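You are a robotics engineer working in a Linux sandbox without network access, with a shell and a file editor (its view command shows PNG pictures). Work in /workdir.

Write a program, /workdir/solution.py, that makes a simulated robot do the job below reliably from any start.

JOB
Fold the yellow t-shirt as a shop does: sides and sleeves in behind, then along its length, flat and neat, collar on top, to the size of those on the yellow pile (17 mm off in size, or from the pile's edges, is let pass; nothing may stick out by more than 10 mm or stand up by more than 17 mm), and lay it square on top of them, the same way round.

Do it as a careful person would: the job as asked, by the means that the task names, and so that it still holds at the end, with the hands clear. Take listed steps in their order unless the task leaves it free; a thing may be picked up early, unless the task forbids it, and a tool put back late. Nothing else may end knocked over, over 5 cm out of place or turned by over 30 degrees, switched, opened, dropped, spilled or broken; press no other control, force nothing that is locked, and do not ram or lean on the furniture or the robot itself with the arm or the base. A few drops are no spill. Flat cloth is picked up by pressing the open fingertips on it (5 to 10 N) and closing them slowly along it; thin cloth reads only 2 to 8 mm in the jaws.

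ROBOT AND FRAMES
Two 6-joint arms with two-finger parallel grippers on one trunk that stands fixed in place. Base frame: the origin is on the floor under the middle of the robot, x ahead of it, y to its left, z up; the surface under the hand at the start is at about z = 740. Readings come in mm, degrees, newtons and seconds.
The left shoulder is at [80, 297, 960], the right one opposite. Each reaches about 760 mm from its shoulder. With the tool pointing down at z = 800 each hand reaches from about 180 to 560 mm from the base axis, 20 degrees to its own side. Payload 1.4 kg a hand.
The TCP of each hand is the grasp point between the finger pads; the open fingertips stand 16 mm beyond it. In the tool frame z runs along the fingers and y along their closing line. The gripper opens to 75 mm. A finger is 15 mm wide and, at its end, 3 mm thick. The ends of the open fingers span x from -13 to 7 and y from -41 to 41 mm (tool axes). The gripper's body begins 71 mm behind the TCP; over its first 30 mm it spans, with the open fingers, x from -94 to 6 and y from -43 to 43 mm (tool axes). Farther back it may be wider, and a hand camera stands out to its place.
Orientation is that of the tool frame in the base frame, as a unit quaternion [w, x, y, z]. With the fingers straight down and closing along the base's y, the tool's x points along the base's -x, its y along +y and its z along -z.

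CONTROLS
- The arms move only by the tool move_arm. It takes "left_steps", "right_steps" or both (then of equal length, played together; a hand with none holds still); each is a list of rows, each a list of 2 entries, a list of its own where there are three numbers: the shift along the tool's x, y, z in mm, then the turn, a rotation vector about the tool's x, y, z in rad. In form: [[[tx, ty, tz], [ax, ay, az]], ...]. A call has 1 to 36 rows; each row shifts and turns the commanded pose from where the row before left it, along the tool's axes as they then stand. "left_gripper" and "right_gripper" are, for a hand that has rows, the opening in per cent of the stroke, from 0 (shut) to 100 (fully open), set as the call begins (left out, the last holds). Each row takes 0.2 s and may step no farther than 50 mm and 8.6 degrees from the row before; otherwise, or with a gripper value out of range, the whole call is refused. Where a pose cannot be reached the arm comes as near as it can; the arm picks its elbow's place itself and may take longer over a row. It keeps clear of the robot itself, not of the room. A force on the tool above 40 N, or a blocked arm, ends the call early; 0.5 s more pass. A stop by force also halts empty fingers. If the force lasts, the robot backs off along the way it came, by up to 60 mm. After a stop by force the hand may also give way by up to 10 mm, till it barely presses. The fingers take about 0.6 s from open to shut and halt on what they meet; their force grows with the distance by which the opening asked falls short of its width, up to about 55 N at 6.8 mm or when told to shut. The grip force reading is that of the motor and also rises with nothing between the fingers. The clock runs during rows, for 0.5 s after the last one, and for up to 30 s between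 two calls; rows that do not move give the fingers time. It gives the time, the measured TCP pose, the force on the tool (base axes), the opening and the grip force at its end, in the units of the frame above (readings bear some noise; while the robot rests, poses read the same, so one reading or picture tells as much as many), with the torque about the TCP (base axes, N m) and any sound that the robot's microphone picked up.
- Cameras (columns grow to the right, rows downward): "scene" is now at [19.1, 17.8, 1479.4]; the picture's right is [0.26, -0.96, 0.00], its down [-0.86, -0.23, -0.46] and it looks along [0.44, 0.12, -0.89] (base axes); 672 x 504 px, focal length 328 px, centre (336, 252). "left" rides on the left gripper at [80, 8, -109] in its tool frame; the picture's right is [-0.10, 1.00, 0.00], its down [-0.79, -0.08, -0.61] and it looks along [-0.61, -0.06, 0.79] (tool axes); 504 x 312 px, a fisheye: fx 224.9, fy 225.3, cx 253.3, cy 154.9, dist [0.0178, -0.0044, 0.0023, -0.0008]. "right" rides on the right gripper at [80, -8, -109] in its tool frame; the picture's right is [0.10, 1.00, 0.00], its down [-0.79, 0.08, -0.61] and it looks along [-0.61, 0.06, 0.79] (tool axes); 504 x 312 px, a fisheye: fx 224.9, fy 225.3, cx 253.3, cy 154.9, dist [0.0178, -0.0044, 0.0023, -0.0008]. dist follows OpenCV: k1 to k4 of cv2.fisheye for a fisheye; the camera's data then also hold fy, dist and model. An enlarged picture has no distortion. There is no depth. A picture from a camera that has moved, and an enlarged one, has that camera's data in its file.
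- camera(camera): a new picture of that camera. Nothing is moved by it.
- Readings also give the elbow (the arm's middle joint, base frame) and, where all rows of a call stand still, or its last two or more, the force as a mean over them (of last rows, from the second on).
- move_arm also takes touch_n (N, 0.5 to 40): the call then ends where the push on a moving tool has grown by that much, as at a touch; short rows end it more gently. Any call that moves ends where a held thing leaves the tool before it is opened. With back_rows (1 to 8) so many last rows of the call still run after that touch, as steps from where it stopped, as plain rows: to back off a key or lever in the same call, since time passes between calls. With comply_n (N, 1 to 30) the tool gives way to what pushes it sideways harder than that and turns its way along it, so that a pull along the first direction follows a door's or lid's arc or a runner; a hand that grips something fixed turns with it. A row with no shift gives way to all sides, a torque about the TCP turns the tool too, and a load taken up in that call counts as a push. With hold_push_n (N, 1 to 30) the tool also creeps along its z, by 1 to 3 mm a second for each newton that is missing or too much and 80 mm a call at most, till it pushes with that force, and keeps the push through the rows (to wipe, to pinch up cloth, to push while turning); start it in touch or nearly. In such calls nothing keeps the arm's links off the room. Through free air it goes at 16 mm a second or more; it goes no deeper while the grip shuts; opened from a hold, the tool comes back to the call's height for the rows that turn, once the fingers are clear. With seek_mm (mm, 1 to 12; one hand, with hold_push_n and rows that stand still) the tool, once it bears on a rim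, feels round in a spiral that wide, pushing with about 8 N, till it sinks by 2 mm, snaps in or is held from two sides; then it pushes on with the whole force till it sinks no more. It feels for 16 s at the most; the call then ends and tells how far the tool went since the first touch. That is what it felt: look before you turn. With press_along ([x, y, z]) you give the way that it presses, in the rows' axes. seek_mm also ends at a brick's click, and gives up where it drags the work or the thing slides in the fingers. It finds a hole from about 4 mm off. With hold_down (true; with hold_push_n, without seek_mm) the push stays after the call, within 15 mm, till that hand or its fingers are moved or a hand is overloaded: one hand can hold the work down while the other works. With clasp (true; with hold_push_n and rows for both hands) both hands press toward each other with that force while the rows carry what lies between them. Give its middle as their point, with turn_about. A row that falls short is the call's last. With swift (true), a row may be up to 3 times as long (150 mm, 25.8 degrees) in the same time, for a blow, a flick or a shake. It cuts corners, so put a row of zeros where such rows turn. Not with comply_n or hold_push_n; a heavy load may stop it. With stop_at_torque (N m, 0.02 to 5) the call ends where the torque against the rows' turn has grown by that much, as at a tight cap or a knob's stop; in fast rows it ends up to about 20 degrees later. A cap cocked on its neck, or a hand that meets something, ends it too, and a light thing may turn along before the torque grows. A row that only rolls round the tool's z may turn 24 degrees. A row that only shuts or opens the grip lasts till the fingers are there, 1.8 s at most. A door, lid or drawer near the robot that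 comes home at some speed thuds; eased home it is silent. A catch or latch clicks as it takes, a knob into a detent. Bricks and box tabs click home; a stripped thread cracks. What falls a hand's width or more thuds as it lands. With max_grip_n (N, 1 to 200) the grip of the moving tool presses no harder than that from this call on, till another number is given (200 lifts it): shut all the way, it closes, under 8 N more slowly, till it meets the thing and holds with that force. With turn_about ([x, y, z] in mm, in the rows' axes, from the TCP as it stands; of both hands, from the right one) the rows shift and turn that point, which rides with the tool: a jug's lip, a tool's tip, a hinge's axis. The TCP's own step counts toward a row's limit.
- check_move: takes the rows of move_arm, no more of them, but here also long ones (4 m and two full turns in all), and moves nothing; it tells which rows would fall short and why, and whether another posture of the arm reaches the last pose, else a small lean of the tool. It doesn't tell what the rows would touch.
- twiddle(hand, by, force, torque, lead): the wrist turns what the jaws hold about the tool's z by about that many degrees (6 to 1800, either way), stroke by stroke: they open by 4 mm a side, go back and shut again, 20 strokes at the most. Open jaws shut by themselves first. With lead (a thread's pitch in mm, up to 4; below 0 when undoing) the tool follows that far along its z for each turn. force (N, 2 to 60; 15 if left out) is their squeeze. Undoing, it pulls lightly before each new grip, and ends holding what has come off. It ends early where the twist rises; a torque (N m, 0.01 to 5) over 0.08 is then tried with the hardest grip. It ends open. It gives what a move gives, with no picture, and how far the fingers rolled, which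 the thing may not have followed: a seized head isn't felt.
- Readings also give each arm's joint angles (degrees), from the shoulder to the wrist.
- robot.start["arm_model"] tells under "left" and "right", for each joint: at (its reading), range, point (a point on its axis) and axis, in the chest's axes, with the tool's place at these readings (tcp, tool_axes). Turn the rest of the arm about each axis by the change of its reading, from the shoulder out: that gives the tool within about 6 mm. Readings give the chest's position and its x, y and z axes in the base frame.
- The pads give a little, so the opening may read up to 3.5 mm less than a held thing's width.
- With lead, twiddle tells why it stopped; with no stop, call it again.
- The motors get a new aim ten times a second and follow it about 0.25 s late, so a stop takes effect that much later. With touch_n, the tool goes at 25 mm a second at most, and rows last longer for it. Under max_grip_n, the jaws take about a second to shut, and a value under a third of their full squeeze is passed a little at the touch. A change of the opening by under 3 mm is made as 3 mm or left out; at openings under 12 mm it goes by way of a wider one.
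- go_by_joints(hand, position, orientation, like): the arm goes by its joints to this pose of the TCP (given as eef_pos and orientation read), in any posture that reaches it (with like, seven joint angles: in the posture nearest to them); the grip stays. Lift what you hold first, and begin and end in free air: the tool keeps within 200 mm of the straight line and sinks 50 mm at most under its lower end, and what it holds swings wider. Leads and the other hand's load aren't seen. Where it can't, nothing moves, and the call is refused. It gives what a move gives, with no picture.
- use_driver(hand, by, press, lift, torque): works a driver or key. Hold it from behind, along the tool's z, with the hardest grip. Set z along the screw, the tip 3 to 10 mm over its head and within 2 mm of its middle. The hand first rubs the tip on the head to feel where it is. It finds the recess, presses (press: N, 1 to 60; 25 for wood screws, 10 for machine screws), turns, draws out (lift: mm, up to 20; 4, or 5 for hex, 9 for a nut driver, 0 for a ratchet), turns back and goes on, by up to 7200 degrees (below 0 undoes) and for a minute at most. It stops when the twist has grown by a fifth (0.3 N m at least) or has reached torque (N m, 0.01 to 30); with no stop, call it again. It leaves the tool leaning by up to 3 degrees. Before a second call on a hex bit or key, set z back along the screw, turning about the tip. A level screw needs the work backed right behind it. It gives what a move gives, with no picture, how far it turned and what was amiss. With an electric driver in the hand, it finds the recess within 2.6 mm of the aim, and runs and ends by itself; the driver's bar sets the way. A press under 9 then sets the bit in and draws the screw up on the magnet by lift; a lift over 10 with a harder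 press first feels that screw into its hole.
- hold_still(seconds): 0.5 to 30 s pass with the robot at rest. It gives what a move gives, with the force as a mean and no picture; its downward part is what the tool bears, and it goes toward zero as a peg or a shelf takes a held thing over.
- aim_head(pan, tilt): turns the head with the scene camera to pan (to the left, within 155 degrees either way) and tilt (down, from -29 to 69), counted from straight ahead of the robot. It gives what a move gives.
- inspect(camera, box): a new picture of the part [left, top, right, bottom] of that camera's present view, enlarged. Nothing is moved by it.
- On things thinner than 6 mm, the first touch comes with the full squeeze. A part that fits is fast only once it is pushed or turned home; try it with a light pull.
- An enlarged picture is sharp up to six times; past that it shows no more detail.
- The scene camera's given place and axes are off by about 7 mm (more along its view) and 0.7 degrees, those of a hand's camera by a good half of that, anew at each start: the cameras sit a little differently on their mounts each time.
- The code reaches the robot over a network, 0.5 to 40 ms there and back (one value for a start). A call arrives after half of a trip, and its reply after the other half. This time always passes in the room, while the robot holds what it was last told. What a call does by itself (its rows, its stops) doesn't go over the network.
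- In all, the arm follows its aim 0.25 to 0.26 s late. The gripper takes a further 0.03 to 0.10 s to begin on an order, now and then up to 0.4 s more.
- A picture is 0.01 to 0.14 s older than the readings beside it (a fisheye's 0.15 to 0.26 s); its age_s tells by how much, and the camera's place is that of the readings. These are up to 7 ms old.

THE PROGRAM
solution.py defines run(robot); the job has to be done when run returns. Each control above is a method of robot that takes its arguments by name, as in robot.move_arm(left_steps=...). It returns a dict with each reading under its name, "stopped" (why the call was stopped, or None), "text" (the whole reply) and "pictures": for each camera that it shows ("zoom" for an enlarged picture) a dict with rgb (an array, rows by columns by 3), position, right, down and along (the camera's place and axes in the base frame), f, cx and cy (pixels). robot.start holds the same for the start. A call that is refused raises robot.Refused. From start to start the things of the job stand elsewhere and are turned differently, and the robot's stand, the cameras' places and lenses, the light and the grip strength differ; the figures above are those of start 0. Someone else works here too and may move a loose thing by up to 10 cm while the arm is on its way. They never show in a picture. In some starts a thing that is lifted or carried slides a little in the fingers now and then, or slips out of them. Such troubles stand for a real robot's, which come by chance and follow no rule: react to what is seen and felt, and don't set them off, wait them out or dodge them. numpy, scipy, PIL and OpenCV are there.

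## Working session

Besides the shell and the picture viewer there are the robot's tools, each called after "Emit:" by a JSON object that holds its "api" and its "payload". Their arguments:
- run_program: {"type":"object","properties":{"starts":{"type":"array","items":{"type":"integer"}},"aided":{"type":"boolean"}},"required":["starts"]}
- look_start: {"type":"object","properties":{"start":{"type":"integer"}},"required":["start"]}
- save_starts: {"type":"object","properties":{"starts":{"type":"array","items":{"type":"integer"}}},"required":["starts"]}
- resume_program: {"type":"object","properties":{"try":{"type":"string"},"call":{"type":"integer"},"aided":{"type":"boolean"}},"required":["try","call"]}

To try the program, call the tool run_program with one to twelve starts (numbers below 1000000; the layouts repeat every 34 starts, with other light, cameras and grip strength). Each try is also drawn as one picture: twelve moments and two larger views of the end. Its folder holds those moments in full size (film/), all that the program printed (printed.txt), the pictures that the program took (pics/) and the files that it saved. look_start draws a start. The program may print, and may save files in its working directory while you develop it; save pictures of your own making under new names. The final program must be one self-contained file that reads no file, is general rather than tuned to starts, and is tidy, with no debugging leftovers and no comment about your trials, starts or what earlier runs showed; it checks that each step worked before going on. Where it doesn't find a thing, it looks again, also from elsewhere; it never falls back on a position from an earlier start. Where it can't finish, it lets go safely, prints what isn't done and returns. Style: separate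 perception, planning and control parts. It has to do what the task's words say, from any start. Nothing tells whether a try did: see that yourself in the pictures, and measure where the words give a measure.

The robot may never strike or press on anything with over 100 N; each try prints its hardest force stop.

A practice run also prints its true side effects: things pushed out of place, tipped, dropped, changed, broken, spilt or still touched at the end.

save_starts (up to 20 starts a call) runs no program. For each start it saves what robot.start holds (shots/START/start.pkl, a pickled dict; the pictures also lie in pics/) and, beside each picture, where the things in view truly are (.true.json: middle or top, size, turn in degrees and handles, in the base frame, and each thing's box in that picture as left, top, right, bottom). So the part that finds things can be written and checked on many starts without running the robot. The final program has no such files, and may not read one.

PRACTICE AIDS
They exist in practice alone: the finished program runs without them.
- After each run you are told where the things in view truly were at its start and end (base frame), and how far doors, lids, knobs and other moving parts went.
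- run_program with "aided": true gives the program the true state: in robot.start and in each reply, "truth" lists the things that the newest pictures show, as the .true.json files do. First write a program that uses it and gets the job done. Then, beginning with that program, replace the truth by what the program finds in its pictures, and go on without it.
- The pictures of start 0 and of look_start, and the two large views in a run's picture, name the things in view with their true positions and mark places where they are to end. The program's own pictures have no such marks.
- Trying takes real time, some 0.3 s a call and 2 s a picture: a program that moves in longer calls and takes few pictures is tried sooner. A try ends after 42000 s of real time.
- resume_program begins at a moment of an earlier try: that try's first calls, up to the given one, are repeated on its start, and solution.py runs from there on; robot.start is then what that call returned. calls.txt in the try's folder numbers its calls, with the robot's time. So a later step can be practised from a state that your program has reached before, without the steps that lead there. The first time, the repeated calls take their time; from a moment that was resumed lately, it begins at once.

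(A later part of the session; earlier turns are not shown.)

```bash
cd /workdir/dev; cat f4.py
```

```text
# ---------------------------------------------------------------- control

FRICTION = np.radians([0.33, 1.0, 1.15, 1.85, 1.2, 1.5])     # how far each joint trails its command
STIFFNESS = np.array([80, 80, 80, 10, 10, 10.0])              # N m for each radian that a joint is held back
FINGER_POINT = np.array([5.5, 2.5, 16.0])                     # a shut finger's point as the hand's camera sees it
ROW_MM, ROW_RAD, CALL_ROWS, STROKE = 48.0, np.radians(8.3), 13, 75.0


class Arm:
    """One arm: what it was told, what it reads, and what pictures and touches say about its true place."""

    def __init__(self, start, hand):
        self.hand, self.chain = hand, Chain(start, hand)
        # The errors of the joints (6), of the base's place (2), and of the camera's place (3) and turn (3).
        self.errors, self.seen_at = np.zeros(14), None
        self.doubt = np.diag(np.r_[np.radians([0.9, 1.5, 1.5, 2.2, 1.6, 2.3]), 6, 6, 4, 4, 5, [0.006] * 3] ** 2)
        self.read(start)
        self.goal = Goal(np.zeros(3), 0.0)
        self.halted()

    def read(self, reply):
        self.reading = {"position": reply[self.hand + "_eef_pos"], "orientation": reply[self.hand + "_orientation"],
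                        "like": reply[self.hand + "_joint angles"]}
        self.joints = np.radians(self.reading["like"])[Chain.JOINTS]
        self.push = reply[self.hand + "_contact_force"][2]
        self.opening = reply[self.hand + "_opening"]

    def halted(self):
        """The measured pose has become the commanded one."""
        self.command = np.array(self.reading["position"]), quaternion_matrix(self.reading["orientation"])
        self.lead, self.goal = np.zeros(6), self.stance

    @property
    def q(self):
        """The joints as they truly stand."""
        return self.joints + self.errors[:6]

    @property
    def tip(self):
        return self.chain.tip(self.q)

    @property
    def stance(self):
        return self.chain.goal(self.q, self.goal)

    def is_near(self, q):
        turn = Rot.from_matrix(self.chain.forward(q)[1].T @ self.chain.forward(self.q)[1]).magnitude()
        return np.linalg.norm(self.chain.tip(q) - self.tip) < 18 and turn < np.radians(8)

    def friction(self, q):
        """The friction grows at shoulder and elbow with the reach."""
        beyond = max(np.linalg.norm(self.chain.tip(q)[:2] - self.chain.base) - 200, 0)
        return FRICTION * (1 + beyond * np.array([0, 0.0027, 0.0004, 0, 0, 0]))

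    def bend(self, q, load):
        """How far the command must lie beyond this posture for the fingertips to press down with the load."""
        tcp, tool, points, axes = self.chain.forward(q)
        return cross(axes, tcp + tool @ TIP - points) @ UP * -load / 1000 / STIFFNESS

    def commands(self, postures, load):
        """The joint angles to command so that the joints, for all their friction, pass through these postures."""
        now, lead, commands = self.q, self.lead, []
        for q in postures:
            way, band = q - now, self.friction(q)
            moves = np.abs(way) > np.radians(0.13)
            keeps = (lead * way > 0) & (np.abs(np.abs(lead) / band - 1.1) < 0.5) & (len(postures) <= 4)
            lead = np.where(moves & ~keeps, np.sign(way) * band, lead)
            now = np.where(moves, q, now)
            commands.append(now - self.errors[:6] + lead + self.bend(now, load))
        return commands

    def arrived(self, command, joints, load):
        """A call has ended with this commanded pose, made from these joint angles."""
        band = 1.6 * self.friction(self.q)
        self.command, self.lead = command, np.clip(joints - self.joints - self.bend(self.q, load), -band, band)

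    def _true_pose(self, errors):
        return self.chain.forward(self.joints + errors[:6], np.r_[errors[6:8], 0])[:2]

    def true_camera(self, camera, errors=None):
        """The hand's camera where it truly is, if the arm has these errors."""
        errors = self.errors if errors is None else errors
        (read_tcp, read_tool), (tcp, tool) = self.chain.forward(self.joints)[:2], self._true_pose(errors)
        true = copy.copy(camera)
        true.position = tcp + tool @ (read_tool.T @ (camera.position - read_tcp) + errors[8:11])
        true.axes = tool @ Rot.from_rotvec(errors[11:]).as_matrix() @ read_tool.T @ camera.axes
        return true

    def believe(self, errors, doubt):
        self.errors, self.doubt = errors, (doubt + doubt.T) / 2
        self.chain.shift, self.chain.offsets = np.r_[errors[6:8], 0], errors[:6]

    def _slopes(self, measure):
        steps = np.diag(np.sqrt(np.diag(self.doubt)) * 0.01)
        return np.array([(measure(self.errors + step) - measure(self.errors)) / step.sum() for step in steps]).T

    def _learn(self, measure, seen, noise):
        """A Kalman step, unless what was seen is past belief."""
        slopes, news = self._slopes(measure), seen - measure(self.errors)
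        spread = slopes @ self.doubt @ slopes.T + noise ** 2 * np.eye(len(news))
        if news @ np.linalg.solve(spread, news) < 25:
            gain = self.doubt @ slopes.T @ np.linalg.inv(spread)
            self.believe(self.errors + gain @ news, self.doubt - gain @ slopes @ self.doubt)

    def learn_touch(self, z):
        """The fingertips rest on something at height z."""
        note(f"  {self.hand} touch: off {self.tip[2] - z:.1f}")
        self._learn(lambda errors: self.chain.tip(self.joints + errors[:6])[2:], z, 2.5)

    def learn_fingers(self, camera):
        """How the camera sits on its mount, from where it sees the points of the empty fingers."""
        for side in -1, 1:
            def pixel(errors):
                tcp, tool = self._true_pose(errors)
                point = (FINGER_POINT + (0, self.opening / 2, 0)) * (1, side, 1)
                return self.true_camera(camera, errors).project(tcp + tool @ point)

            seen = fingertip_pixel(camera, pixel(self.errors))
            if seen is not None:
                self._learn(pixel, seen, 1.5)

    def learn_place(self, camera, field, z):
        """Where the arm truly is, from cloth edges that the scene camera has mapped. False if they don't match."""
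        if self.seen_at is not None:
            moved = min(np.abs(self.joints - self.seen_at).max() / 0.4, 1.0)
            self.doubt = self.doubt + np.diag([np.radians(0.08 + 0.25 * moved) ** 2] * 6 + [0] * 8)
        pivot, true = self.tip, self.true_camera(camera)

        def move(errors):
            other = self.true_camera(camera, errors)
            turn = other.axes @ true.axes.T
            return np.r_[other.position - pivot - turn @ (true.position - pivot), Rot.from_matrix(turn).as_rotvec()]

        slopes = self._slopes(move)
        prior = slopes @ self.doubt @ slopes.T
        change, posterior, agree = register(true, field, z, prior, pivot)
        note(f"  {self.hand} sees: change {change[:3]} {np.degrees(change[3:])} share {agree.mean():.2f} n {agree.sum()} surprise {change @ np.linalg.solve(prior, change):.0f}")
        if agree.mean() < 0.15 or agree.sum() < 80 or change @ np.linalg.solve(prior, change) > 70:
            return False
        gain = self.doubt @ slopes.T @ np.linalg.inv(prior)
        self.believe(self.errors + gain @ change, self.doubt - gain @ (prior - posterior) @ gain.T)
        self.seen_at = self.joints
        return True


class Motion:
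    """Moves both arms together. Openings (mm) and loads (N) are given as {hand: value}."""

    def __init__(self, robot):
        self.robot = robot
        self.arms = {hand: Arm(robot.start, hand) for hand in HANDS}
        self.chains = {hand: arm.chain for hand, arm in self.arms.items()}

    def _read(self, reply):
        for arm in self.arms.values():
            arm.read(reply)
        probe(self, t=reply["t"])

    def settle(self, hands):
        """Command the measured pose, so that it is known again what the arms are told."""
        for hand in hands:
            reading = {name: [float(x) for x in value] for name, value in self.arms[hand].reading.items()}
            try:
                self._read(self.robot.go_by_joints(hand=hand, **reading))
            except self.robot.Refused as refusal:
                note(f"  settle refused {refusal}")
                self._read(self.robot.hold_still(seconds=0.5))
            self.arms[hand].halted()

    def _call(self, rows, openings=None, **options):
        """One call with these rows for each hand. False if it was stopped or fell short."""
        options.update({hand + "_steps": steps for hand, steps in rows.items()})
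        options.update({hand + "_gripper": 100 * openings[hand] / STROKE for hand in rows if openings})
        try:
            reply = self.robot.move_arm(**options)
        except self.robot.Refused as refusal:
            self._read(self.robot.hold_still(seconds=0.5))
            self.settle(rows)
            raise Setback(f"a move was refused ({refusal})") from refusal
        self._read(reply)
        if reply["stopped"]:
            note(f"  STOP {reply['stopped']}")
            for arm in self.arms.values():
                arm.halted()
        elif any("hand out of reach" in name for name in reply):
            note(f"  SHORT {[(k[:5], v) for k, v in reply.items() if 'out of reach' in k]}")
            self.settle(rows)
        else:
            return True
        return False

    def _rows(self, commands):
        """Rows of {hand: (step, pose after it, joint angles aimed at)} that pass through the commands."""
        rows, last = [], {hand: self.arms[hand].command for hand in commands}
        for aims in zip(*commands.values()):
            steps = {}
            for hand, joints in zip(commands, aims):
                (place, tool), (tcp, axes) = last[hand], self.chains[hand].forward(joints)[:2]
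                steps[hand] = tcp - place, Rot.from_matrix(tool.T @ axes).as_rotvec(), joints
            parts = 1 + int(max(max(np.linalg.norm(shift) / ROW_MM, np.linalg.norm(turn) / ROW_RAD)
                                for shift, turn, _ in steps.values()))
            for _ in range(parts):
                rows.append({})
                for hand, (shift, turn, joints) in steps.items():
                    place, tool = last[hand]
                    last[hand] = place + shift / parts, tool @ Rot.from_rotvec(turn / parts).as_matrix()
                    rows[-1][hand] = [(tool.T @ shift / parts).tolist(), (turn / parts).tolist()], last[hand], joints
        return rows

    def follow(self, postures, openings=None, rest=0, loads=None):
        """Play lists of true postures, and then rest for so many rows. False if that ended early."""
        loads = loads or dict.fromkeys(postures, 0.0)
        rows = self._rows({hand: self.arms[hand].commands(way + way[-1:] * rest, loads[hand])
                           for hand, way in postures.items()})
        calls = -(-len(rows) // CALL_ROWS)
        for i in range(calls):
            part = rows[i * len(rows) // calls:(i + 1) * len(rows) // calls]
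            if not self._call({hand: [row[hand][0] for row in part] for hand in postures}, openings):
                return False
            for hand in postures:
                self.arms[hand].arrived(*part[-1][hand][1:], loads[hand])
        return True

    def _arrive(self, postures, openings, rest):
        """Follow the postures through free air. False if the arms haven't come to the last ones."""
        if not self.follow(postures, openings, rest):
            return False
        astray = [hand for hand, way in postures.items() if not self.arms[hand].is_near(way[-1])]
        if astray: note(f"  ASTRAY {[(h, self.arms[h].tip - self.chains[h].tip(postures[h][-1])) for h in astray]}")
        self.settle(astray)
        return not astray

    def _goal_rows(self, route, step):
        rows, starts = [], {hand: self.arms[hand].goal for hand in route[0]}
        for ends in route:
            count = max(starts[hand].rows_to(ends[hand], step) for hand in ends)
            rows += [{hand: starts[hand].toward(ends[hand], i / count) for hand in ends} for i in range(1, count + 1)]
            starts = ends
        return rows

    def _postures(self, rows, caution=0):
        postures, now = {hand: [] for hand in rows[0]}, {hand: arm.q for hand, arm in self.arms.items()}
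        for row in rows:
            now = solve_both(self.chains, row, now, True, caution)
            for hand in row:
                postures[hand].append(now[hand])
        return postures

    def _aim_at(self, goals):
        for hand, goal in goals.items():
            self.arms[hand].goal = goal

    def nearest(self, rows):
        """Which of the {hand: goal} the fingertips are nearest to."""
        return np.argmin([sum(np.linalg.norm(goal.tip - self.arms[hand].tip) for hand, goal in row.items()) for row in rows])

    def glide(self, route, step, openings=None, check=lambda: None):
        """Move the fingertips through a list of {hand: goal} in straight lines, at `step` mm a row."""
        rows = self._goal_rows(route, step)
        for caution in range(3):
            arrived = self._arrive(self._postures(rows, caution), openings, 0)
            check()
            if arrived:
                break
            rows = rows[self.nearest(rows):]
        if max(np.linalg.norm(goal.tip - self.arms[hand].tip) for hand, goal in route[-1].items()) > 35:
            raise Setback("an arm didn't get where it should")
        self._aim_at(route[-1])

    def feel(self, goals, step, **options):
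        """A straight move that is meant to end in touch, and so may end early."""
        self.follow(self._postures(self._goal_rows([goals], step)), **options)
        self._aim_at(goals)

    def _swing(self, ends, clear=850.0):
        """Postures that lead by the joints to these, with the fingertips kept high on the way."""
        count, postures = 2, {}
        for hand, end in ends.items():
            poses = [self.chains[hand].forward(q)[:2] for q in np.linspace(self.arms[hand].q, end, 9)]
            for (a, a_axes), (b, b_axes) in zip(poses, poses[1:]):
                rows = max(np.linalg.norm(b - a) / 40, Rot.from_matrix(a_axes.T @ b_axes).magnitude() / 0.125)
                count = max(count, int(np.ceil(8 * rows)))
        for hand, end in ends.items():
            arm, chain, postures[hand] = self.arms[hand], self.chains[hand], []
            for i, q in enumerate(np.linspace(arm.q, end, count + 1)[1:-1], 1):
                goal = chain.goal(q, Goal(arm.tip, 0.0, slack=0.3))
                height = min(clear, arm.tip[2] + 25 * i, chain.tip(end)[2] + 25 * (count - i))
                postures[hand].append(chain.solve(goal.but(UP * max(height - goal.tip[2], 0)), q)[0])
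            postures[hand].append(end)
        return postures

    def gap(self, postures):
        return ball_gaps(*(arm.chain.balls(postures.get(hand, arm.q)) for hand, arm in self.arms.items())).min()

    def _safest_order(self, ends):
        """Both arms together, or one after the other where that keeps them farther apart."""
        def merit(order):
            postures, least = {}, 40.0
            for hands in order:
                for share in np.linspace(0.1, 1, 10):
                    postures.update({hand: (1 - share) * self.arms[hand].q + share * ends[hand] for hand in hands})
                    least = min(least, self.gap(postures))
            return least - 5 * len(order)

        in_turn = [[(hand,), (OTHER[hand],)] for hand in ends if OTHER[hand] in ends]
        return max([[tuple(ends)]] + in_turn, key=merit)

    def travel(self, goals, openings=None, rest=0):
        """Take the empty hands to the goals."""
        for caution in range(3):
            ends = solve_both(self.chains, goals, {hand: arm.q for hand, arm in self.arms.items() if hand not in goals},
                              caution=caution)
            order = self._safest_order({hand: ends[hand] for hand in goals})
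            if all(self._arrive(self._swing({hand: ends[hand] for hand in hands}), openings, rest * (hands is order[-1]))
                   for hands in order):
                return self._aim_at(goals)
        raise Setback("an arm didn't get where it should")

    def bear(self, loads):
        """Press straight down, from where the fingertips rest."""
        for hand, load in loads.items():
            arm = self.arms[hand]
            arm.lead = np.clip(arm.bend(arm.q, load), -arm.friction(arm.q) / 2, arm.friction(arm.q) / 2)
        self.follow({hand: [self.arms[hand].q] for hand in loads}, loads=loads)

    def grip(self, openings, **options):
        """Set the jaws and leave the arms as they are."""
        self._call({hand: [[[0, 0, 0], [0, 0, 0]]] for hand in openings}, openings, **options)


class Hands:
    """Takes cloth up, carries it and lets go of it."""

    LOAD, SQUEEZE = 7.0, 40.0

    def __init__(self, robot):
        self.robot, self.motion = robot, Motion(robot)
        self.arms, self.chains = self.motion.arms, self.motion.chains
        self.way = []      # the goals passed since the cloth was taken up

    def park(self):
        self.motion.travel(PARK)
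        self.motion.settle(HANDS)

    def picture(self, hand):
        return Camera(self.robot.camera(camera=hand)["pictures"][hand])

    def hover(self, pinches):
        self.motion.travel({hand: pinch.goal.but(UP * (70 + 10 * pinch.thick)) for hand, pinch in pinches.items()},
                           {hand: pinch.opening for hand, pinch in pinches.items()}, rest=2)

    def find_bearings(self, hand, field, z):
        """Match what the hand sees with the distance field of the cloth's edge; if need be from higher up.

        Gives the last picture. An arm that finds no match goes by what it has seen elsewhere.
        """
        arm = self.arms[hand]
        for attempt in range(3):
            if attempt:
                self.motion.travel({hand: arm.goal.but(UP * 45, slack=0.5)}, rest=2)
            camera = self.picture(hand)
            arm.learn_fingers(camera)
            if arm.learn_place(camera, field, z):
                break
        if arm.seen_at is None:
            raise Setback("a hand doesn't see the cloth where it should be")
        return arm.true_camera(camera)

    def _press(self, pinches, load):
        """Lower the open fingertips till they touch, and press."""
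        goals = {hand: pinch.goal for hand, pinch in pinches.items()}
        for depth in 2, 7, 12, 17:
            self.motion.feel({hand: goal.but(-UP * depth) for hand, goal in goals.items()}, 9.5)
            goals = {hand: goal for hand, goal in goals.items()
                     if self.arms[hand].push < 5 and self.arms[hand].tip[2] < goal.tip[2] - depth + 5}
            if not goals:
                break
        self.motion.bear(dict.fromkeys(pinches, load))
        weak = [hand for hand in pinches if self.arms[hand].push < 0.8 * self.LOAD]
        if weak:
            self.motion.bear(dict.fromkeys(weak, load))
        state(self.motion, f"press {depth} {weak}", pinches)
        for hand, pinch in pinches.items():
            arm, goal = self.arms[hand], pinch.goal
            if not pinch.thick and abs(arm.tip[2] - goal.tip[2]) < 14:
                arm.learn_touch(max(goal.tip[2] + 1, TABLE_Z + (arm.opening / 2 + 3) * abs(direction(goal.tilt)[1])))
            arm.goal = replace(goal, tip=arm.tip) if pinch.scoop is None else arm.stance

    def _close(self, pinches):
        shut, scoops = dict.fromkeys(pinches, 0.0), [np.linalg.norm(0 if p.scoop is None else p.scoop) for p in pinches.values()]
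        if not any(scoops):
            return self.motion.grip(shut, max_grip_n=self.SQUEEZE)
        rows = 3 + any(pinch.thick for pinch in pinches.values())
        self.motion.feel({hand: self.arms[hand].goal.but(pinch.scoop) for hand, pinch in pinches.items()}, max(scoops) / rows,
                         openings=shut, rest=7 - rows, loads=dict.fromkeys(pinches, self.LOAD))

    def pinch(self, pinches):
        """Take the cloth up from over the goals, trying again where a hand misses it. Gives {hand: hold}."""
        holds = {}
        for attempt in range(3):
            self.motion.glide([{hand: pinch.goal.but(UP * (26 + 10 * pinch.thick)) for hand, pinch in pinches.items()}], 15,
                              {hand: pinch.opening for hand, pinch in pinches.items()})
            self._press(pinches, self.LOAD + 2 * attempt)
            peek(self, pinches)
            self._close(pinches)
            peek(self, pinches)
            note("  landed " + str({h: ((self.arms[h].tip - p.goal.tip).round(1), self.arms[h].opening, self.arms[h].push) for h, p in pinches.items()}))
            holds.update({hand: Hold(pinch, self.arms[hand].stance) for hand, pinch in pinches.items()
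                          if pinch.least < self.arms[hand].opening < THICKEST})
            pinches = {hand: pinch.again() for hand, pinch in pinches.items() if hand not in holds}
            if not pinches:
                self.way = [{hand: self.arms[hand].goal for hand in holds}]
                return holds
            note("  MISSED " + str(list(pinches)))
            self.motion.grip(dict.fromkeys(pinches, 26.0))
            self.motion.glide([{hand: pinch.goal.but(UP * 48 + 6 * np.array(pinch.deeper) * pinch.thick)
                                for hand, pinch in pinches.items()}], 20)
        raise Setback("the cloth can't be taken up")

    def _check_hold(self):
        if any(self.arms[hand].opening < THINNEST for hand in self.way[0]):
            raise Setback("the cloth has slipped out of the fingers")

    def carry(self, route, step):
        self.way += route
        self.motion.glide(route, step, check=self._check_hold)

    def release(self, away, openings=None):
        """Open the jaws, and leave by a list of {hand: shift from here}."""
        state(self.motion, "laid", away[0])
        self.way = []
        self.motion.grip(openings or dict.fromkeys(away[0], 40.0))
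        self.motion.glide([{hand: self.arms[hand].goal.but(shift, slack=0.5) for hand, shift in row.items()} for row in away], 19)

    def put_back(self):
        """Let go of whatever is held: what hangs from two hands is first taken back the way it came."""
        way, self.way = self.way, []
        held = [hand for hand, arm in self.arms.items() if arm.opening < THICKEST]
        if way and len(way[0]) > 1 and max(arm.tip[2] for arm in self.arms.values()) > TABLE_Z + 70:
            back = way[self.motion.nearest(way)::-1]
            self.motion.glide(back[:-1] + [{hand: goal.but(UP * 15) for hand, goal in way[0].items()}], 25)
        if held:
            self.release([dict.fromkeys(held, UP * 70)])


class Overlook:
    """Looks down on the pile with the right hand's camera, always from one place, so that its errors cancel."""

    def __init__(self, hands, mapped, packet):
        """`mapped` is the pile's frame as the scene camera has it."""
        self.hands, self.arm, self.mapped = hands, hands.arms["right"], mapped
        self.goal = plan_overlook(mapped, self.arm.chain)
        self._go()
        camera = hands.find_bearings("right", GRID.distance(GRID.fill(mapped.put(PILE_OUTLINE))), PILE_RIM_Z)
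        self.goal, self.bearings = self.arm.goal, (self.arm.errors, self.arm.doubt)
        view = View(camera, PILE_RIM_Z)
        self.bare = GRID.distance(view.cloth & GRID.fill(mapped.put(rectangle(-25, 255, 120))))
        self.pile = find_pile(view, packet.frame.put(PACKET.outline)) or mapped
        shot("bare", camera, mapped=mapped, pile=self.pile, packet=packet)

    def _go(self):
        self.hands.motion.travel({"right": self.goal}, {"right": STROKE}, rest=2)

    def recall(self):
        """Go by the errors that the arm has over the pile."""
        self.arm.believe(*self.bearings)

    def find(self, packet, guess):
        """The frame of the folded shirt on the pile, or None."""
        self.recall()
        self._go()
        camera = self.arm.true_camera(self.hands.picture("right"))
        found = packet.find_on_pile(camera, self.bare, guess)
        shot("survey", camera, guess=guess, found=found, pile=self.pile, packet=packet)
        return found
```

```bash
cd /workdir/dev; cat f5.py; cat mkf.sh; cat d0.py; cat d3.py; cat dbg2.py
```

```text
# ---------------------------------------------------------------- the job

class Job:
    """Does one step after the other, and looks after each what has become of the shirt."""

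    SQUARE, PASSABLE, SIZE_SLACK = 11.0, 15.0, 17.0      # how far off is left alone, let pass, and allowed in size

    def __init__(self, robot):
        self.eyes, self.hands = Eyes(robot), Hands(robot)
        self.right = self.hands.arms["right"]
        self.undone = "the shirt isn't folded"

    def do(self):
        self.hands.park()
        packet = self.fold(self.eyes.search([(OPEN, range(-180, 180, 4))]))
        if max(abs(packet.length - FOLDED_LENGTH), abs(packet.width - FOLDED_WIDTH)) > self.SIZE_SLACK:
            print(f"The folded shirt measures {packet.length:.0f} by {packet.width:.0f} mm, which isn't the pile's size.")
        self.undone = "the shirt is folded, but isn't on the pile"
        on_pile = self.bring_to_pile(packet)
        self.undone = "the shirt is folded and on the pile, but not square on it"
        self.square_up(*on_pile)
        self.hands.park()

    def recover(self, setback):
        print(f"Looking again: {setback}.")
        self.hands.put_back()
        self.hands.park()

    def attempt(self, shirt, plan, step):
        """Take the shirt up and do the step. Gives the shirt as it is seen afterwards."""
        places = [(plan.stage, plan.end), (shirt.stage, shirt.frame)]
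        try:
            step(shirt, plan, self.take(shirt, plan))
            self.hands.park()
            places[0] = plan.stage, plan.end
        except Setback as setback:
            self.recover(setback)
            places.reverse()
        return self.eyes.find(places)

    def take(self, shirt, plan):
        self.hands.hover(plan.pinches)
        self.eyes.check_unmoved(shirt.view)
        for hand in plan.pinches:
            self.hands.find_bearings(hand, shirt.field, shirt.stage.z)
        return self.hands.pinch(plan.pinches)

    def fold(self, shirt):
        for _ in range(9):
            if shirt.stage is STRIP:
                shirt = self.attempt(shirt, LengthFold(shirt), self.fold_length)
            elif shirt.stage is FLAPPED:
                shirt = self.attempt(shirt, SideFold(shirt), self.fold_side)
            elif Turn.is_needed(shirt):
                shirt = self.attempt(shirt, Turn(shirt, self.eyes.pile, self.hands.chains), self.turn)
            else:
                shirt = self.attempt(shirt, Flip(shirt), self.flip)
            if shirt.stage is PACKET:
                return shirt
        raise Setback(f"it is still {shirt.stage.name} after several tries")

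    def turn(self, _, plan, holds):
        self.hands.carry(plan.route(holds), 25)
        self.hands.release(plan.away)

    def flip(self, _, plan, holds):
        self.hands.carry(plan.rise(holds), 35)
        self.hands.carry(plan.descent(holds), 25)
        self.hands.release(plan.away)

    def fold_side(self, shirt, plan, holds):
        self.hands.carry(plan.route(holds, self.eyes.glimpse(shirt.stage, shirt.frame)), 22)
        self.hands.release(plan.away, plan.RELEASE)

    def fold_length(self, strip, plan, holds):
        route, hem = plan.draw(holds)
        self.hands.carry(route, 22)
        hem = self.eyes.follow(strip, lambda u, v: u < 105, hem, 45, 21) or hem
        self.hands.carry(plan.lay(hem), 22)
        self.hands.release(plan.away, dict.fromkeys(HANDS, plan.RELEASE))

    def slide(self, _, plan, holds):
        self.hands.carry(plan.route(holds["right"]), 30)
        self.hands.release(plan.away, {"right": plan.RELEASE})

    def tow(self, packet, plan, holds):
        route, legs = plan.begin(holds["right"])
        self.hands.carry(route, 25)
        shirt = plan.start
        for until in legs:
            route, shirt = plan.leg(self.right.tip[:2], shirt, until)
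            self.hands.carry(route, 30)
            state(self.hands.motion, f"left {until}", ["right"])
            if until in plan.LOOKS:
                shirt = self.eyes.follow(packet, plan.corner.near_tail, shirt, 30, 14) or shirt
        printed = self.look_for_print(packet, plan.end, 45)
        self.hands.carry(plan.finish(self.right.tip[:2], printed), 10)
        self.hands.release(plan.away, {"right": plan.RELEASE})

    def look_for_print(self, packet, guess, reach):
        around = guess.put(rectangle(-30 - reach, 255 + reach, 155 + reach))
        return packet.find_print(self.eyes.close_up(around, PILE_TOP_Z + PRINT_HEIGHT), guess, reach)

    def bring_to_pile(self, packet):
        """Gives the folded shirt as it was last measured, the overlook, and about where the shirt now lies."""
        overlook = None
        for attempt in range(6):
            if not self.eyes.measure_pile(packet):
                continue
            if overlook is None or misfit(*offset(self.eyes.pile, overlook.mapped)).max() > 14:
                overlook = Overlook(self.hands, self.eyes.pile, packet)
            plan = plan_approach(packet, place_on(overlook.mapped, packet), self.right.chain.base, 3 + 6 * attempt)
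            note(f"PLAN {type(plan).__name__} {getattr(plan, 'probe', '')} to {plan.end.put(FOLDED_MIDDLE)} {plan.end.angle:.0f}")
            if isinstance(plan, Slide):
                packet = self.attempt(packet, plan, self.slide)
                continue
            try:
                self.eyes.check_unmoved(self.eyes.pile_view)
                holds = self.take(packet, plan)
                overlook.recall()
                self.tow(packet, plan, holds)
                return packet, overlook, plan.end
            except Setback as setback:
                lying = plan.lying(self.right.tip[:2]) if plan.hold else packet.frame
                self.recover(setback)
            if gap_between(lying, plan.end) < -25:
                return packet, overlook, lying
            packet = self.eyes.find([(PACKET, lying)])
        raise Setback("it can't be brought there")

    def locate(self, packet, overlook, guess):
        """The frame of the shirt on the pile: from the overlook, or else with the scene camera's help."""
        found = overlook.find(packet, guess)
        if found is None:
            self.hands.park()
            printed = self.look_for_print(packet, guess, 100)
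            found = printed and (overlook.find(packet, printed) or printed)
        if found is None:
            raise Setback("it can't be made out there")
        note(f"SURVEY {offset(found, place_on(overlook.pile, packet))} misfit {misfit(*offset(found, place_on(overlook.pile, packet)))}")
        return found

    def nudge(self, packet, start, place):
        """Pull the shirt on the pile toward its place. Gives the frame in which it is then expected."""
        if misfit(*offset(start, place)).max() < 60:
            plan, step = plan_nudge(packet, start, place), self.slide
        else:
            on_pile = (np.abs(offset(start.moved((-62, -94)), place)[0]) < (115, 95)).all()
            plan, step = Tow(packet, start, place, FOLD_CORNER, self.right.chain.base, on_pile), self.tow
        note(f"NUDGE side {plan.side} at {start.local(plan.pinches['right'].goal.tip[:2])} by {offset(plan.end, start)}")
        try:
            self.hands.hover(plan.pinches)
            step(packet, plan, self.hands.pinch(plan.pinches))
        except Setback as setback:
            self.recover(setback)
            return start
        return plan.end

    def square_up(self, packet, overlook, guess):
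        place = place_on(overlook.pile, packet)
        found = self.locate(packet, overlook, guess)
        for _ in range(3):
            if misfit(*offset(found, place)).max() > self.SQUARE:
                found = self.locate(packet, overlook, self.nudge(packet, found, place))
        off = misfit(*offset(found, place)).max()
        if off > self.PASSABLE:
            raise Setback(f"an edge lies {off:.0f} mm off")


def run(robot):
    job = Job(robot)
    try:
        job.do()
    except (Setback, robot.Refused) as setback:
        print(f"Not done: {job.undone} ({setback}).")
        for step in job.hands.put_back, job.hands.put_back, job.hands.park:
            with contextlib.suppress(Setback, robot.Refused):
                step()
#!/bin/sh
# mkf.sh tail.py : development build;  mkf.sh : final build
cd /workdir/dev
if [ -n "$1" ]; then cat f1.py f2.py f3.py f4.py f5.py dbg2.py "$@" > ../solution.py
else cat f1.py f2.py f3.py f4.py f5.py | grep -vE '^\s*(if astray: )?(note|state|keep|peek|probe|hard|shot)\(' > ../solution.py; fi
python3 -m py_compile ../solution.py

_run = run
def run(robot):
    _run(Spy(robot))

EdgePull.ON_PILE = [(PILE_TOP_Z + 4, 54, 4, 22), (PILE_TOP_Z + 4, 40, 8, 15), (PILE_TOP_Z + 3, 54, 7, 22)][VAR % 3]
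def square_up(self, packet, overlook, guess):
    place = place_on(overlook.pile, packet)
    note(f"VARIANT {EdgePull.ON_PILE} place {place.put(FOLDED_MIDDLE)} {place.angle:.1f} mapped {offset(overlook.mapped, overlook.pile)}")
    found = self.locate(packet, overlook, guess)
    if misfit(*offset(found, place)).max() < 11:
        du, dv, a = [(0, 17, 0), (0, -17, 0), (14, 8, 0), (-14, -8, 0), (0, 8, 7), (0, -8, 7), (0, 8, -7), (0, -8, -7)][VAR % 8]
        note(f"FORCED {du, dv, a}")
        found = self.locate(packet, overlook, self.nudge(packet, found, found.moved((du, dv), a, FOLDED_MIDDLE)))
    for limit in 6, 8, 11:
        if misfit(*offset(found, place)).max() > limit:
            found = self.locate(packet, overlook, self.nudge(packet, found, place))
    self.hands.park()
    keep("end", View(self.eyes.close_up(place.put(rectangle(-60, 290, 170)), 800), 800), place, [], z=800, u=(-60, 290), v=(-160, 160))
Job.square_up = square_up
_run = run
def run(robot):
    _run(Spy(robot))


import os, time, pickle, json
_T0 = time.time()
START = int(os.getcwd().split("start")[-1].split("_")[0]) if "start" in os.path.basename(os.getcwd()) else 0
VAR = START // 34
np.set_printoptions(precision=1, suppress=True, linewidth=170, legacy="1.25")
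_count, _hard, _truth = {}, {}, {}
def _next(name):
    _count[name] = _count.get(name, 0) + 1
    return _count[name]
def note(text):
    with open("log.txt", "a") as f:
        if _hard: f.write("  hard " + " ".join(f"{h} {v[0]:.0f} at {v[1]} q {v[2]}" for h, v in _hard.items()) + "\n"); _hard.clear()
        f.write(text + "\n")
def hard(cost, hand, goal, q):
    if cost > max(15, _hard.get(hand, (0,))[0]): _hard[hand] = cost, goal.tip.round(), np.degrees(q).round()
def probe(thing, **values): thing.probe = {k: np.round(v, 1) for k, v in values.items()}
def state(m, tag, hands=("left", "right")):
    s = f"[{tag}] t={m.probe['t']:.1f} real={time.time()-_T0:.0f} gap={m.gap({}):.0f}"
    for h in hands:
        a = m.arms[h]; g = a.stance
        s += f"\n    {h[0]} tip={a.tip.round(1)} e={(a.tip-a.goal.tip).round(1)} h/l/t={g.heading:.0f}/{g.lean:.0f}/{g.tilt:.0f} F={a.push} o={a.opening}"
    note(s)
def peek(hands, pinches):
    for h, p in pinches.items():
        if p.thick and not os.environ.get("FAKE"): hands.robot.inspect(camera=h, box=[132, 80, 372, 260])
def _top(camera, frame, polys, z, u, v):
    U, V = np.meshgrid(np.arange(u[1], u[0], -1.0), np.arange(v[1], v[0], -1.0), indexing="ij")
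    im = cv2.remap(camera.rgb, camera.pixels(frame.at(U, V), z), None, cv2.INTER_LINEAR)
    for k, poly in enumerate(polys):
        l = frame.local(poly)
        for a, b in zip(l, np.roll(l, -1, 0)):
            for p in np.linspace(a, b, max(2, int(np.linalg.norm(a - b) / 6))): cv2.circle(im, (int(round(v[1] - p[1])), int(round(u[1] - p[0]))), 1, (255, 0, 0) if k == 1 and len(polys) == 2 else (0, 0, 255), -1)
    return im
def keep(name, view, frame, polys=(), z=745, u=(-60, 500), v=(-280, 280)):
    name = {"folded on one side": "flap", "folded on both sides": "strip", "folded": "packet"}.get(name, name)
    cv2.imwrite(f"top_{name}{_next(name)}.png", _top(view.camera, frame, polys, z, u, v)[..., ::-1])
def shot(name, camera, **things):
    name += str(_next(name)); pile, packet = things["pile"], things["packet"]
    data = {k: v and (v.origin, v.angle) for k, v in things.items() if k != "packet"}
    data.update(camera=dict(camera.__dict__), truth=dict(_truth), packet=dict(camera=dict(packet.view.camera.__dict__), mask=np.packbits(packet.mask), frame=(packet.frame.origin, packet.frame.angle)))
    pickle.dump(data, open(name + ".pkl", "wb"))
    polys = [pile.put(PILE_OUTLINE)] + ([things["found"].put(packet.rim[::4, :2])] if things.get("found") else [])
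    cv2.imwrite(f"top_{name}.png", _top(camera, pile, polys, PILE_RIM_Z if "bare" in name else PILE_TOP_Z + 12, (-60, 280), (-150, 150))[..., ::-1])
class Spy:
    def __init__(self, robot): self._robot, self.start, self.Refused = robot, robot.start, robot.Refused
    def __getattr__(self, name):
        call = getattr(self._robot, name)
        if name not in ("inspect", "camera"): return call
        def spied(**k):
            r = call(**k)
            for t in r.get("truth", []):
                if "own_corners" in t:
                    if t != _truth.get("shirt") and (k["camera"] == "scene" or name == "camera"): note(f"  TRUTH top {t['top_z']} centre {t['centre']} corners {t['corners']} neck {t.get('neck')} own {t['own_corners']}".replace(".0", ""))
                    _truth["shirt"] = t
                elif "folded" in t["name"]:
                    key = "top" if t["centre"][2] > 762 else "bottom"; now = (t["centre"], t["yaw"] + 90, t["tilt"])
                    if now != _truth.get(key): note(f"  SLAB {key} {now}".replace(".0", ""))
                    _truth[key] = now
            return r
        return spied
```

```bash
cd /workdir/dev; sed -n 1,330p f1.py
```

```text
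"""Folds the yellow t-shirt as a shop does and lays it square on the pile.

The shirt is turned, laid on its face with one side folded in, folded on the other side and along its length, and then
drawn onto the pile and squared up. Lengths are in mm and angles in degrees; joint angles and rotation vectors are in
radians. The parts of this file: geometry, perception, planning (arms, cloth), control, and the job itself.
"""
import contextlib
import copy
from dataclasses import astuple, dataclass, replace

import cv2
import numpy as np
from scipy import ndimage
from scipy.optimize import least_squares
from scipy.spatial import cKDTree
from scipy.spatial.transform import Rotation as Rot


class Setback(Exception):
    """A step has gone wrong; another look and another try may mend it."""


# ---------------------------------------------------------------- geometry

def wrap(degrees):
    return (degrees + 180) % 360 - 180


def direction(degrees):
    return np.array([np.cos(np.radians(degrees)), np.sin(np.radians(degrees))])


def bearing(way):
    return np.degrees(np.arctan2(way[..., 1], way[..., 0]))


def rotated(point, degrees):
    return point[0] * direction(degrees) + point[1] * direction(degrees + 90)


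def rectangle(u0, u1, half_width):
    return np.array([(u0, half_width), (u0, -half_width), (u1, -half_width), (u1, half_width)], float)


def mirrored(half):
    """The whole outline from its left half, which ends on the middle line."""
    return np.vstack([half, np.array(half[-2::-1]) * (1, -1)])


def along_outline(outline, spacing):
    return np.vstack([np.linspace(a, b, max(1, int(np.linalg.norm(b - a) / spacing)), endpoint=False)
                      for a, b in zip(outline, np.roll(outline, -1, 0))])


def signed_area(ring):
    return (ring[:, 0] * np.roll(ring[:, 1], -1) - ring[:, 1] * np.roll(ring[:, 0], -1)).sum() / 2


def outward_normals(ring, reach):
    tangent = np.roll(ring, -reach, 0) - np.roll(ring, reach, 0)
    tangent /= np.linalg.norm(tangent, axis=1, keepdims=True) + 1e-9
    return np.sign(signed_area(ring)) * tangent[:, ::-1] * (1, -1)


def line_fit(x, y):
    """Slope and offset of a line through the points, little swayed by bumps."""
    fit = np.polyfit(x, y, 1)
    for _ in range(5):
        fit = np.polyfit(x, y, 1, w=1 / np.hypot(1, (y - np.polyval(fit, x)) / 3))
    return fit


class Frame:
    """A shirt's place on the table: u runs toward the collar from the middle of the other end, v to the left."""

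    def __init__(self, origin, angle):
        self.origin, self.angle = np.array(origin, float), float(angle)
        self.u, self.v = direction(angle), direction(angle + 90)

    @classmethod
    def through(cls, point, xy, angle):
        """The frame at this angle whose point (u, v) lies at xy."""
        return cls(xy - rotated(point, angle), angle)

    def at(self, u, v):
        return self.origin + np.multiply.outer(u, self.u) + np.multiply.outer(v, self.v)

    def put(self, points):
        return self.at(*np.moveaxis(np.asarray(points, float), -1, 0))

    def local(self, xy):
        return (np.asarray(xy) - self.origin) @ np.array([self.u, self.v]).T

    def moved(self, shift, turn=0.0, about=(0, 0)):
        """The frame with its point `about` shifted along u and v, and turned about that point."""
        return Frame.through(about, self.put(np.add(about, shift)), self.angle + turn)


TABLE_Z = 740.0
PLATE = np.array([[-120.0, -415.0, 820.0], [163.0, 415.0, 882.0]])      # the box that carries the arms

OPEN_MIDDLE = (216.0, 0.0)
OPEN_OUTLINE = mirrored([(0, 164.5), (259, 165), (261, 169), (251, 195), (252, 204), (330, 256), (339, 255), (363, 216),
                         (388, 170), (406, 127), (430, 65), (442, 53), (433, 42), (428, 22), (427, 0)])
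FIRST_FOLD = np.array([(0.0, 96.0), (418.0, 99.0)])        # its line, on the shirt lying face down
FLAPPED_OUTLINE = np.vstack([FIRST_FOLD, OPEN_OUTLINE[OPEN_OUTLINE[:, 1] < 80]])

FOLDED_LENGTH, FOLDED_WIDTH = 229.0, 189.0
FOLDED_MIDDLE = (112.0, 0.0)
PILE_OUTLINE = mirrored([(1, 50), (9, 85), (25, 91), (200, 91), (204, 88), (213, 62), (221, 50), (214, 38), (210, 0)])
PILE_MIDDLE = (110.0, 0.0)
PILE_TOP_Z, PILE_RIM_Z = 782.0, 768.0       # where cloth comes to lie on the pile, and where its outline is widest
PRINT_HEIGHT = 22.0                         # of the folded shirt's print over what the shirt lies on


# ---------------------------------------------------------------- perception

class Camera:
    """A picture with its lens and its pose in the base frame."""

    def __init__(self, picture):
        self.rgb = picture["rgb"]
        self.position = np.array(picture["position"], float)
        axes = np.array([picture["right"], picture["down"], picture["along"]], float).T
        self.axes = Rot.from_matrix(axes).as_matrix()
        self.focal = np.array([picture["f"], picture.get("fy", picture["f"])], float)
        self.centre = np.array([picture["cx"], picture["cy"]], float) - 0.5
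        self.dist = np.array(picture["dist"]) if picture.get("model") == "fisheye" else None

    def moved(self, change, pivot):
        """The camera shifted by change[:3] and turned by the rotation vector change[3:] about the pivot."""
        other, turn = copy.copy(self), Rot.from_rotvec(change[3:]).as_matrix()
        other.position = pivot + turn @ (self.position - pivot) + change[:3]
        other.axes = turn @ self.axes
        return other

    def _bend(self, angle):
        return 1 + sum(k * angle ** (2 * i + 2) for i, k in enumerate(self.dist))

    def project(self, points):
        local = (np.asarray(points, float) - self.position) @ self.axes
        if self.dist is None:
            return self.centre + self.focal * local[..., :2] / local[..., 2:]
        radius = np.linalg.norm(local[..., :2], axis=-1, keepdims=True) + 1e-9
        angle = np.arctan2(radius, local[..., 2:])
        return self.centre + self.focal * local[..., :2] / radius * angle * self._bend(angle)

    def pixels(self, xy, z):
        return self.project(np.concatenate([xy, np.full_like(xy[..., :1], z)], -1)).astype(np.float32)

    def local_rays(self, pixels):
        flat = (np.asarray(pixels, float) - self.centre) / self.focal
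        if self.dist is None:
            rays = np.concatenate([flat, np.ones_like(flat[..., :1])], -1)
            return rays / np.linalg.norm(rays, axis=-1, keepdims=True)
        angle = radius = np.linalg.norm(flat, axis=-1, keepdims=True) + 1e-9
        for _ in range(5):
            angle = radius / self._bend(angle)
        return np.concatenate([flat / radius * np.sin(angle), np.cos(angle)], -1)

    def hit(self, local_rays, z):
        """Where rays meet the level plane at height z."""
        rays = local_rays @ self.axes.T
        return self.position[:2] + rays[:, :2] * ((z - self.position[2]) / np.minimum(rays[:, 2], -0.02))[:, None]

    def seen_at(self, xy, z, plane):
        """Where points at height z appear in a view from above that is drawn for the height of the plane."""
        foot, height = self.position[:2], self.position[2]
        return foot + (xy - foot) * (height - plane) / (height - z)


class Grid:
    """The cells of a view from above: rows run against x, columns against y."""

    X, Y, CELL = (960, 60), (700, -760), 1.5

    def __init__(self):
        x, y = np.arange(*self.X, -self.CELL), np.arange(*self.Y, -self.CELL)
        self.xy = np.stack(np.meshgrid(x, y, indexing="ij"), -1)

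    def index(self, xy):
        """(column, row) of base-frame points."""
        return (self.xy[0, 0] - xy)[..., ::-1] / self.CELL

    def point(self, index):
        return self.xy[0, 0] - self.CELL * np.asarray(index, float)[..., ::-1]

    def fill(self, polygon):
        mask = np.zeros(self.xy.shape[:2], np.uint8)
        cv2.fillPoly(mask, [np.round(self.index(polygon) * 16).astype(np.int32)], 1, shift=4)
        return mask > 0

    def sample(self, image, xy):
        at = self.index(xy)
        return ndimage.map_coordinates(image, [at[..., 1], at[..., 0]], order=1, mode="nearest")

    def area(self, mask):
        return mask.sum() * self.CELL ** 2

    def contour(self, mask):
        contours, _ = cv2.findContours(mask.astype(np.uint8), cv2.RETR_EXTERNAL, cv2.CHAIN_APPROX_NONE)
        return self.point(max(contours, key=len)[:, 0])

    def distance(self, mask):
        """The signed distance to the edge of the mask, below zero inside."""
        mask = mask.astype(np.uint8)
        outside = cv2.distanceTransform(1 - mask, cv2.DIST_L2, cv2.DIST_MASK_PRECISE)
        inside = cv2.distanceTransform(mask, cv2.DIST_L2, cv2.DIST_MASK_PRECISE)
        return cv2.GaussianBlur((outside - inside + mask - 0.5) * self.CELL, (0, 0), 1.0)


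GRID = Grid()


def linear_light(rgb, blur):
    """The logarithm of each colour's light with the tone curve undone, so that sun and shade differ by a constant."""
    level = cv2.GaussianBlur(rgb.astype(np.float32), (0, 0), blur)
    return np.log((level + 6) / (268 - level))


def yellowness(rgb):
    light = linear_light(rgb, 0.8)
    return light[..., 1] - light[..., 2]


def brightness(rgb, blur=0.8):
    return cv2.GaussianBlur(rgb.max(2).astype(np.float32), (0, 0), blur)


def cloth_level(values):
    """The yellowness half way between the table's and the cloth's."""
    level = 0.8
    for _ in range(3):
        if min((values > level).sum(), (values < level).sum()) < 50:
            break
        level = (np.median(values[values > level]) + np.median(values[values < level])) / 2
    return float(np.clip(level, 0.55, 1.15))


def ink(rgb):
    """1 on the shirt's print, which is darker and less red than the cloth round it; 0 on cloth, table and robot."""
    light = linear_light(rgb, 1.0)
    red, yellow = light[..., 0] - light[..., 1], light[..., 1] - light[..., 2]
    cloth = (yellow > 0.8) & (light[..., 0] > -1.15)
    if not cloth.any():
        return np.zeros_like(red)
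    pale = np.clip((np.median(red[cloth]) - red - 0.15) / 0.3, 0, 1)
    coloured = np.clip((yellow - 0.2 * np.median(yellow[cloth])) / 0.1, 0, 1)
    return pale * coloured * (light[..., 1] < np.percentile(light[..., 1][cloth], 80))


def edge_rays(camera):
    """Rays (camera axes) down to the places where cloth meets table, leaving out the dark robot."""
    yellow, bright = yellowness(camera.rgb), brightness(camera.rgb)
    level = cloth_level(yellow[bright > 70])
    cloth = yellow > level
    if not (cloth & (bright > 70)).any():
        return np.zeros((0, 3))
    usable = ~ndimage.binary_dilation(bright < 0.5 * np.percentile(bright[cloth & (bright > 70)], 25), iterations=4)
    pixels = []
    for axis, (a, b) in enumerate(((np.s_[:, :-1], np.s_[:, 1:]), (np.s_[:-1], np.s_[1:]))):
        rows, columns = np.nonzero((cloth[a] != cloth[b]) & usable[a])
        found = np.c_[columns, rows].astype(float)
        first, second = yellow[a][rows, columns], yellow[b][rows, columns]
        found[:, axis] += (level - first) / (second - first)
        pixels.append(found)
    rays = camera.local_rays(np.vstack(pixels))
    return rays[rays @ camera.axes[2] < -0.15]


def register(camera, field, z, prior, pivot):
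    """Move the camera till the cloth edges that it sees lie on those of the distance field.

    Gives the move, its covariance, and which edge points then agree.
    """
    rays = edge_rays(camera)
    rays = rays[np.abs(GRID.sample(field, camera.hit(rays, z))) < 80]
    rays = rays[::max(1, len(rays) // 500)]
    change, belief = np.zeros(6), np.linalg.inv(prior)
    if len(rays) < 30:
        return change, prior, np.zeros(1, bool)

    def gaps(move):
        return GRID.sample(field, camera.moved(move, pivot).hit(rays, z))

    for width in (40, 30, 20, 14, 10, 7, 5, 4, 3, 2.5, 2, 2, 2):
        gap = gaps(change)
        slope = np.array([(gaps(change + step) - gap) / step.sum() for step in np.diag([0.3] * 3 + [0.001] * 3)]).T
        noise = np.maximum(np.linalg.norm(slope[:, 3:], axis=1) / camera.focal[0], 1.0)
        weight = 1 / (1 + (gap / noise / width) ** 2) ** 2 / (2 * noise * width) ** 2
        normal = slope.T @ (weight[:, None] * slope) + belief
        change = change - np.linalg.solve(normal, slope.T @ (weight * gap) + belief @ change)
    return change, np.linalg.inv(normal), np.abs(gap) < 2.5 * noise


def fingertip_pixel(camera, expected):
    """The point of the dark finger near the expected pixel, or None where it doesn't stand out."""
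    left, top = np.round(expected).astype(int) - 24
    window = brightness(camera.rgb, 0.7)[top:top + 60, left:left + 49]
    finger, ground = np.percentile(window[-15:], 10), np.percentile(window[:8], 10)
    labels, _ = ndimage.label(window < (finger + ground) / 2)
    if ground < 1.7 * finger + 10 or not labels[-1].any():
        return None
    rows, columns = np.nonzero(labels == np.bincount(labels[-1])[1:].argmax() + 1)
    point = rows <= rows.min() + 2
    if rows.min() < 3 or point.sum() > 24:
        return None
    return np.array([columns[point].mean() + left, rows.min() + top])


class View:
    """A picture (of the polygon) redrawn from above, as if all that it shows lay at height z."""

    def __init__(self, camera, z, polygon=None):
        self.camera, self.z, self.polygon, self.pixels = camera, z, polygon, camera.pixels(GRID.xy, z)
        self.seen = self.render(np.ones(camera.rgb.shape[:2], np.float32)) > 0.999
        yellow = self.render(yellowness(camera.rgb))
        colour = cv2.GaussianBlur(self.render(camera.rgb.astype(np.float32)), (0, 0), 2)
        lit = colour.max(2) > 45
        cloth = (yellow > cloth_level(yellow[lit])) & lit & (colour[..., 1] > 0.56 * colour[..., 0])
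        self.cloth = ndimage.binary_fill_holes(ndimage.binary_opening(cloth, iterations=2))

    def render(self, image):
        return cv2.remap(image, self.pixels, None, cv2.INTER_LINEAR)

    def patch(self, polygon, where=True):
        """The patch of cloth that covers most of the polygon; empty if there is none."""
        labels, _ = ndimage.label(self.cloth & where)
        counts = np.bincount(labels[GRID.fill(polygon)], minlength=2)[1:]
        return (labels == counts.argmax() + 1) & (counts.max() > 500)
```

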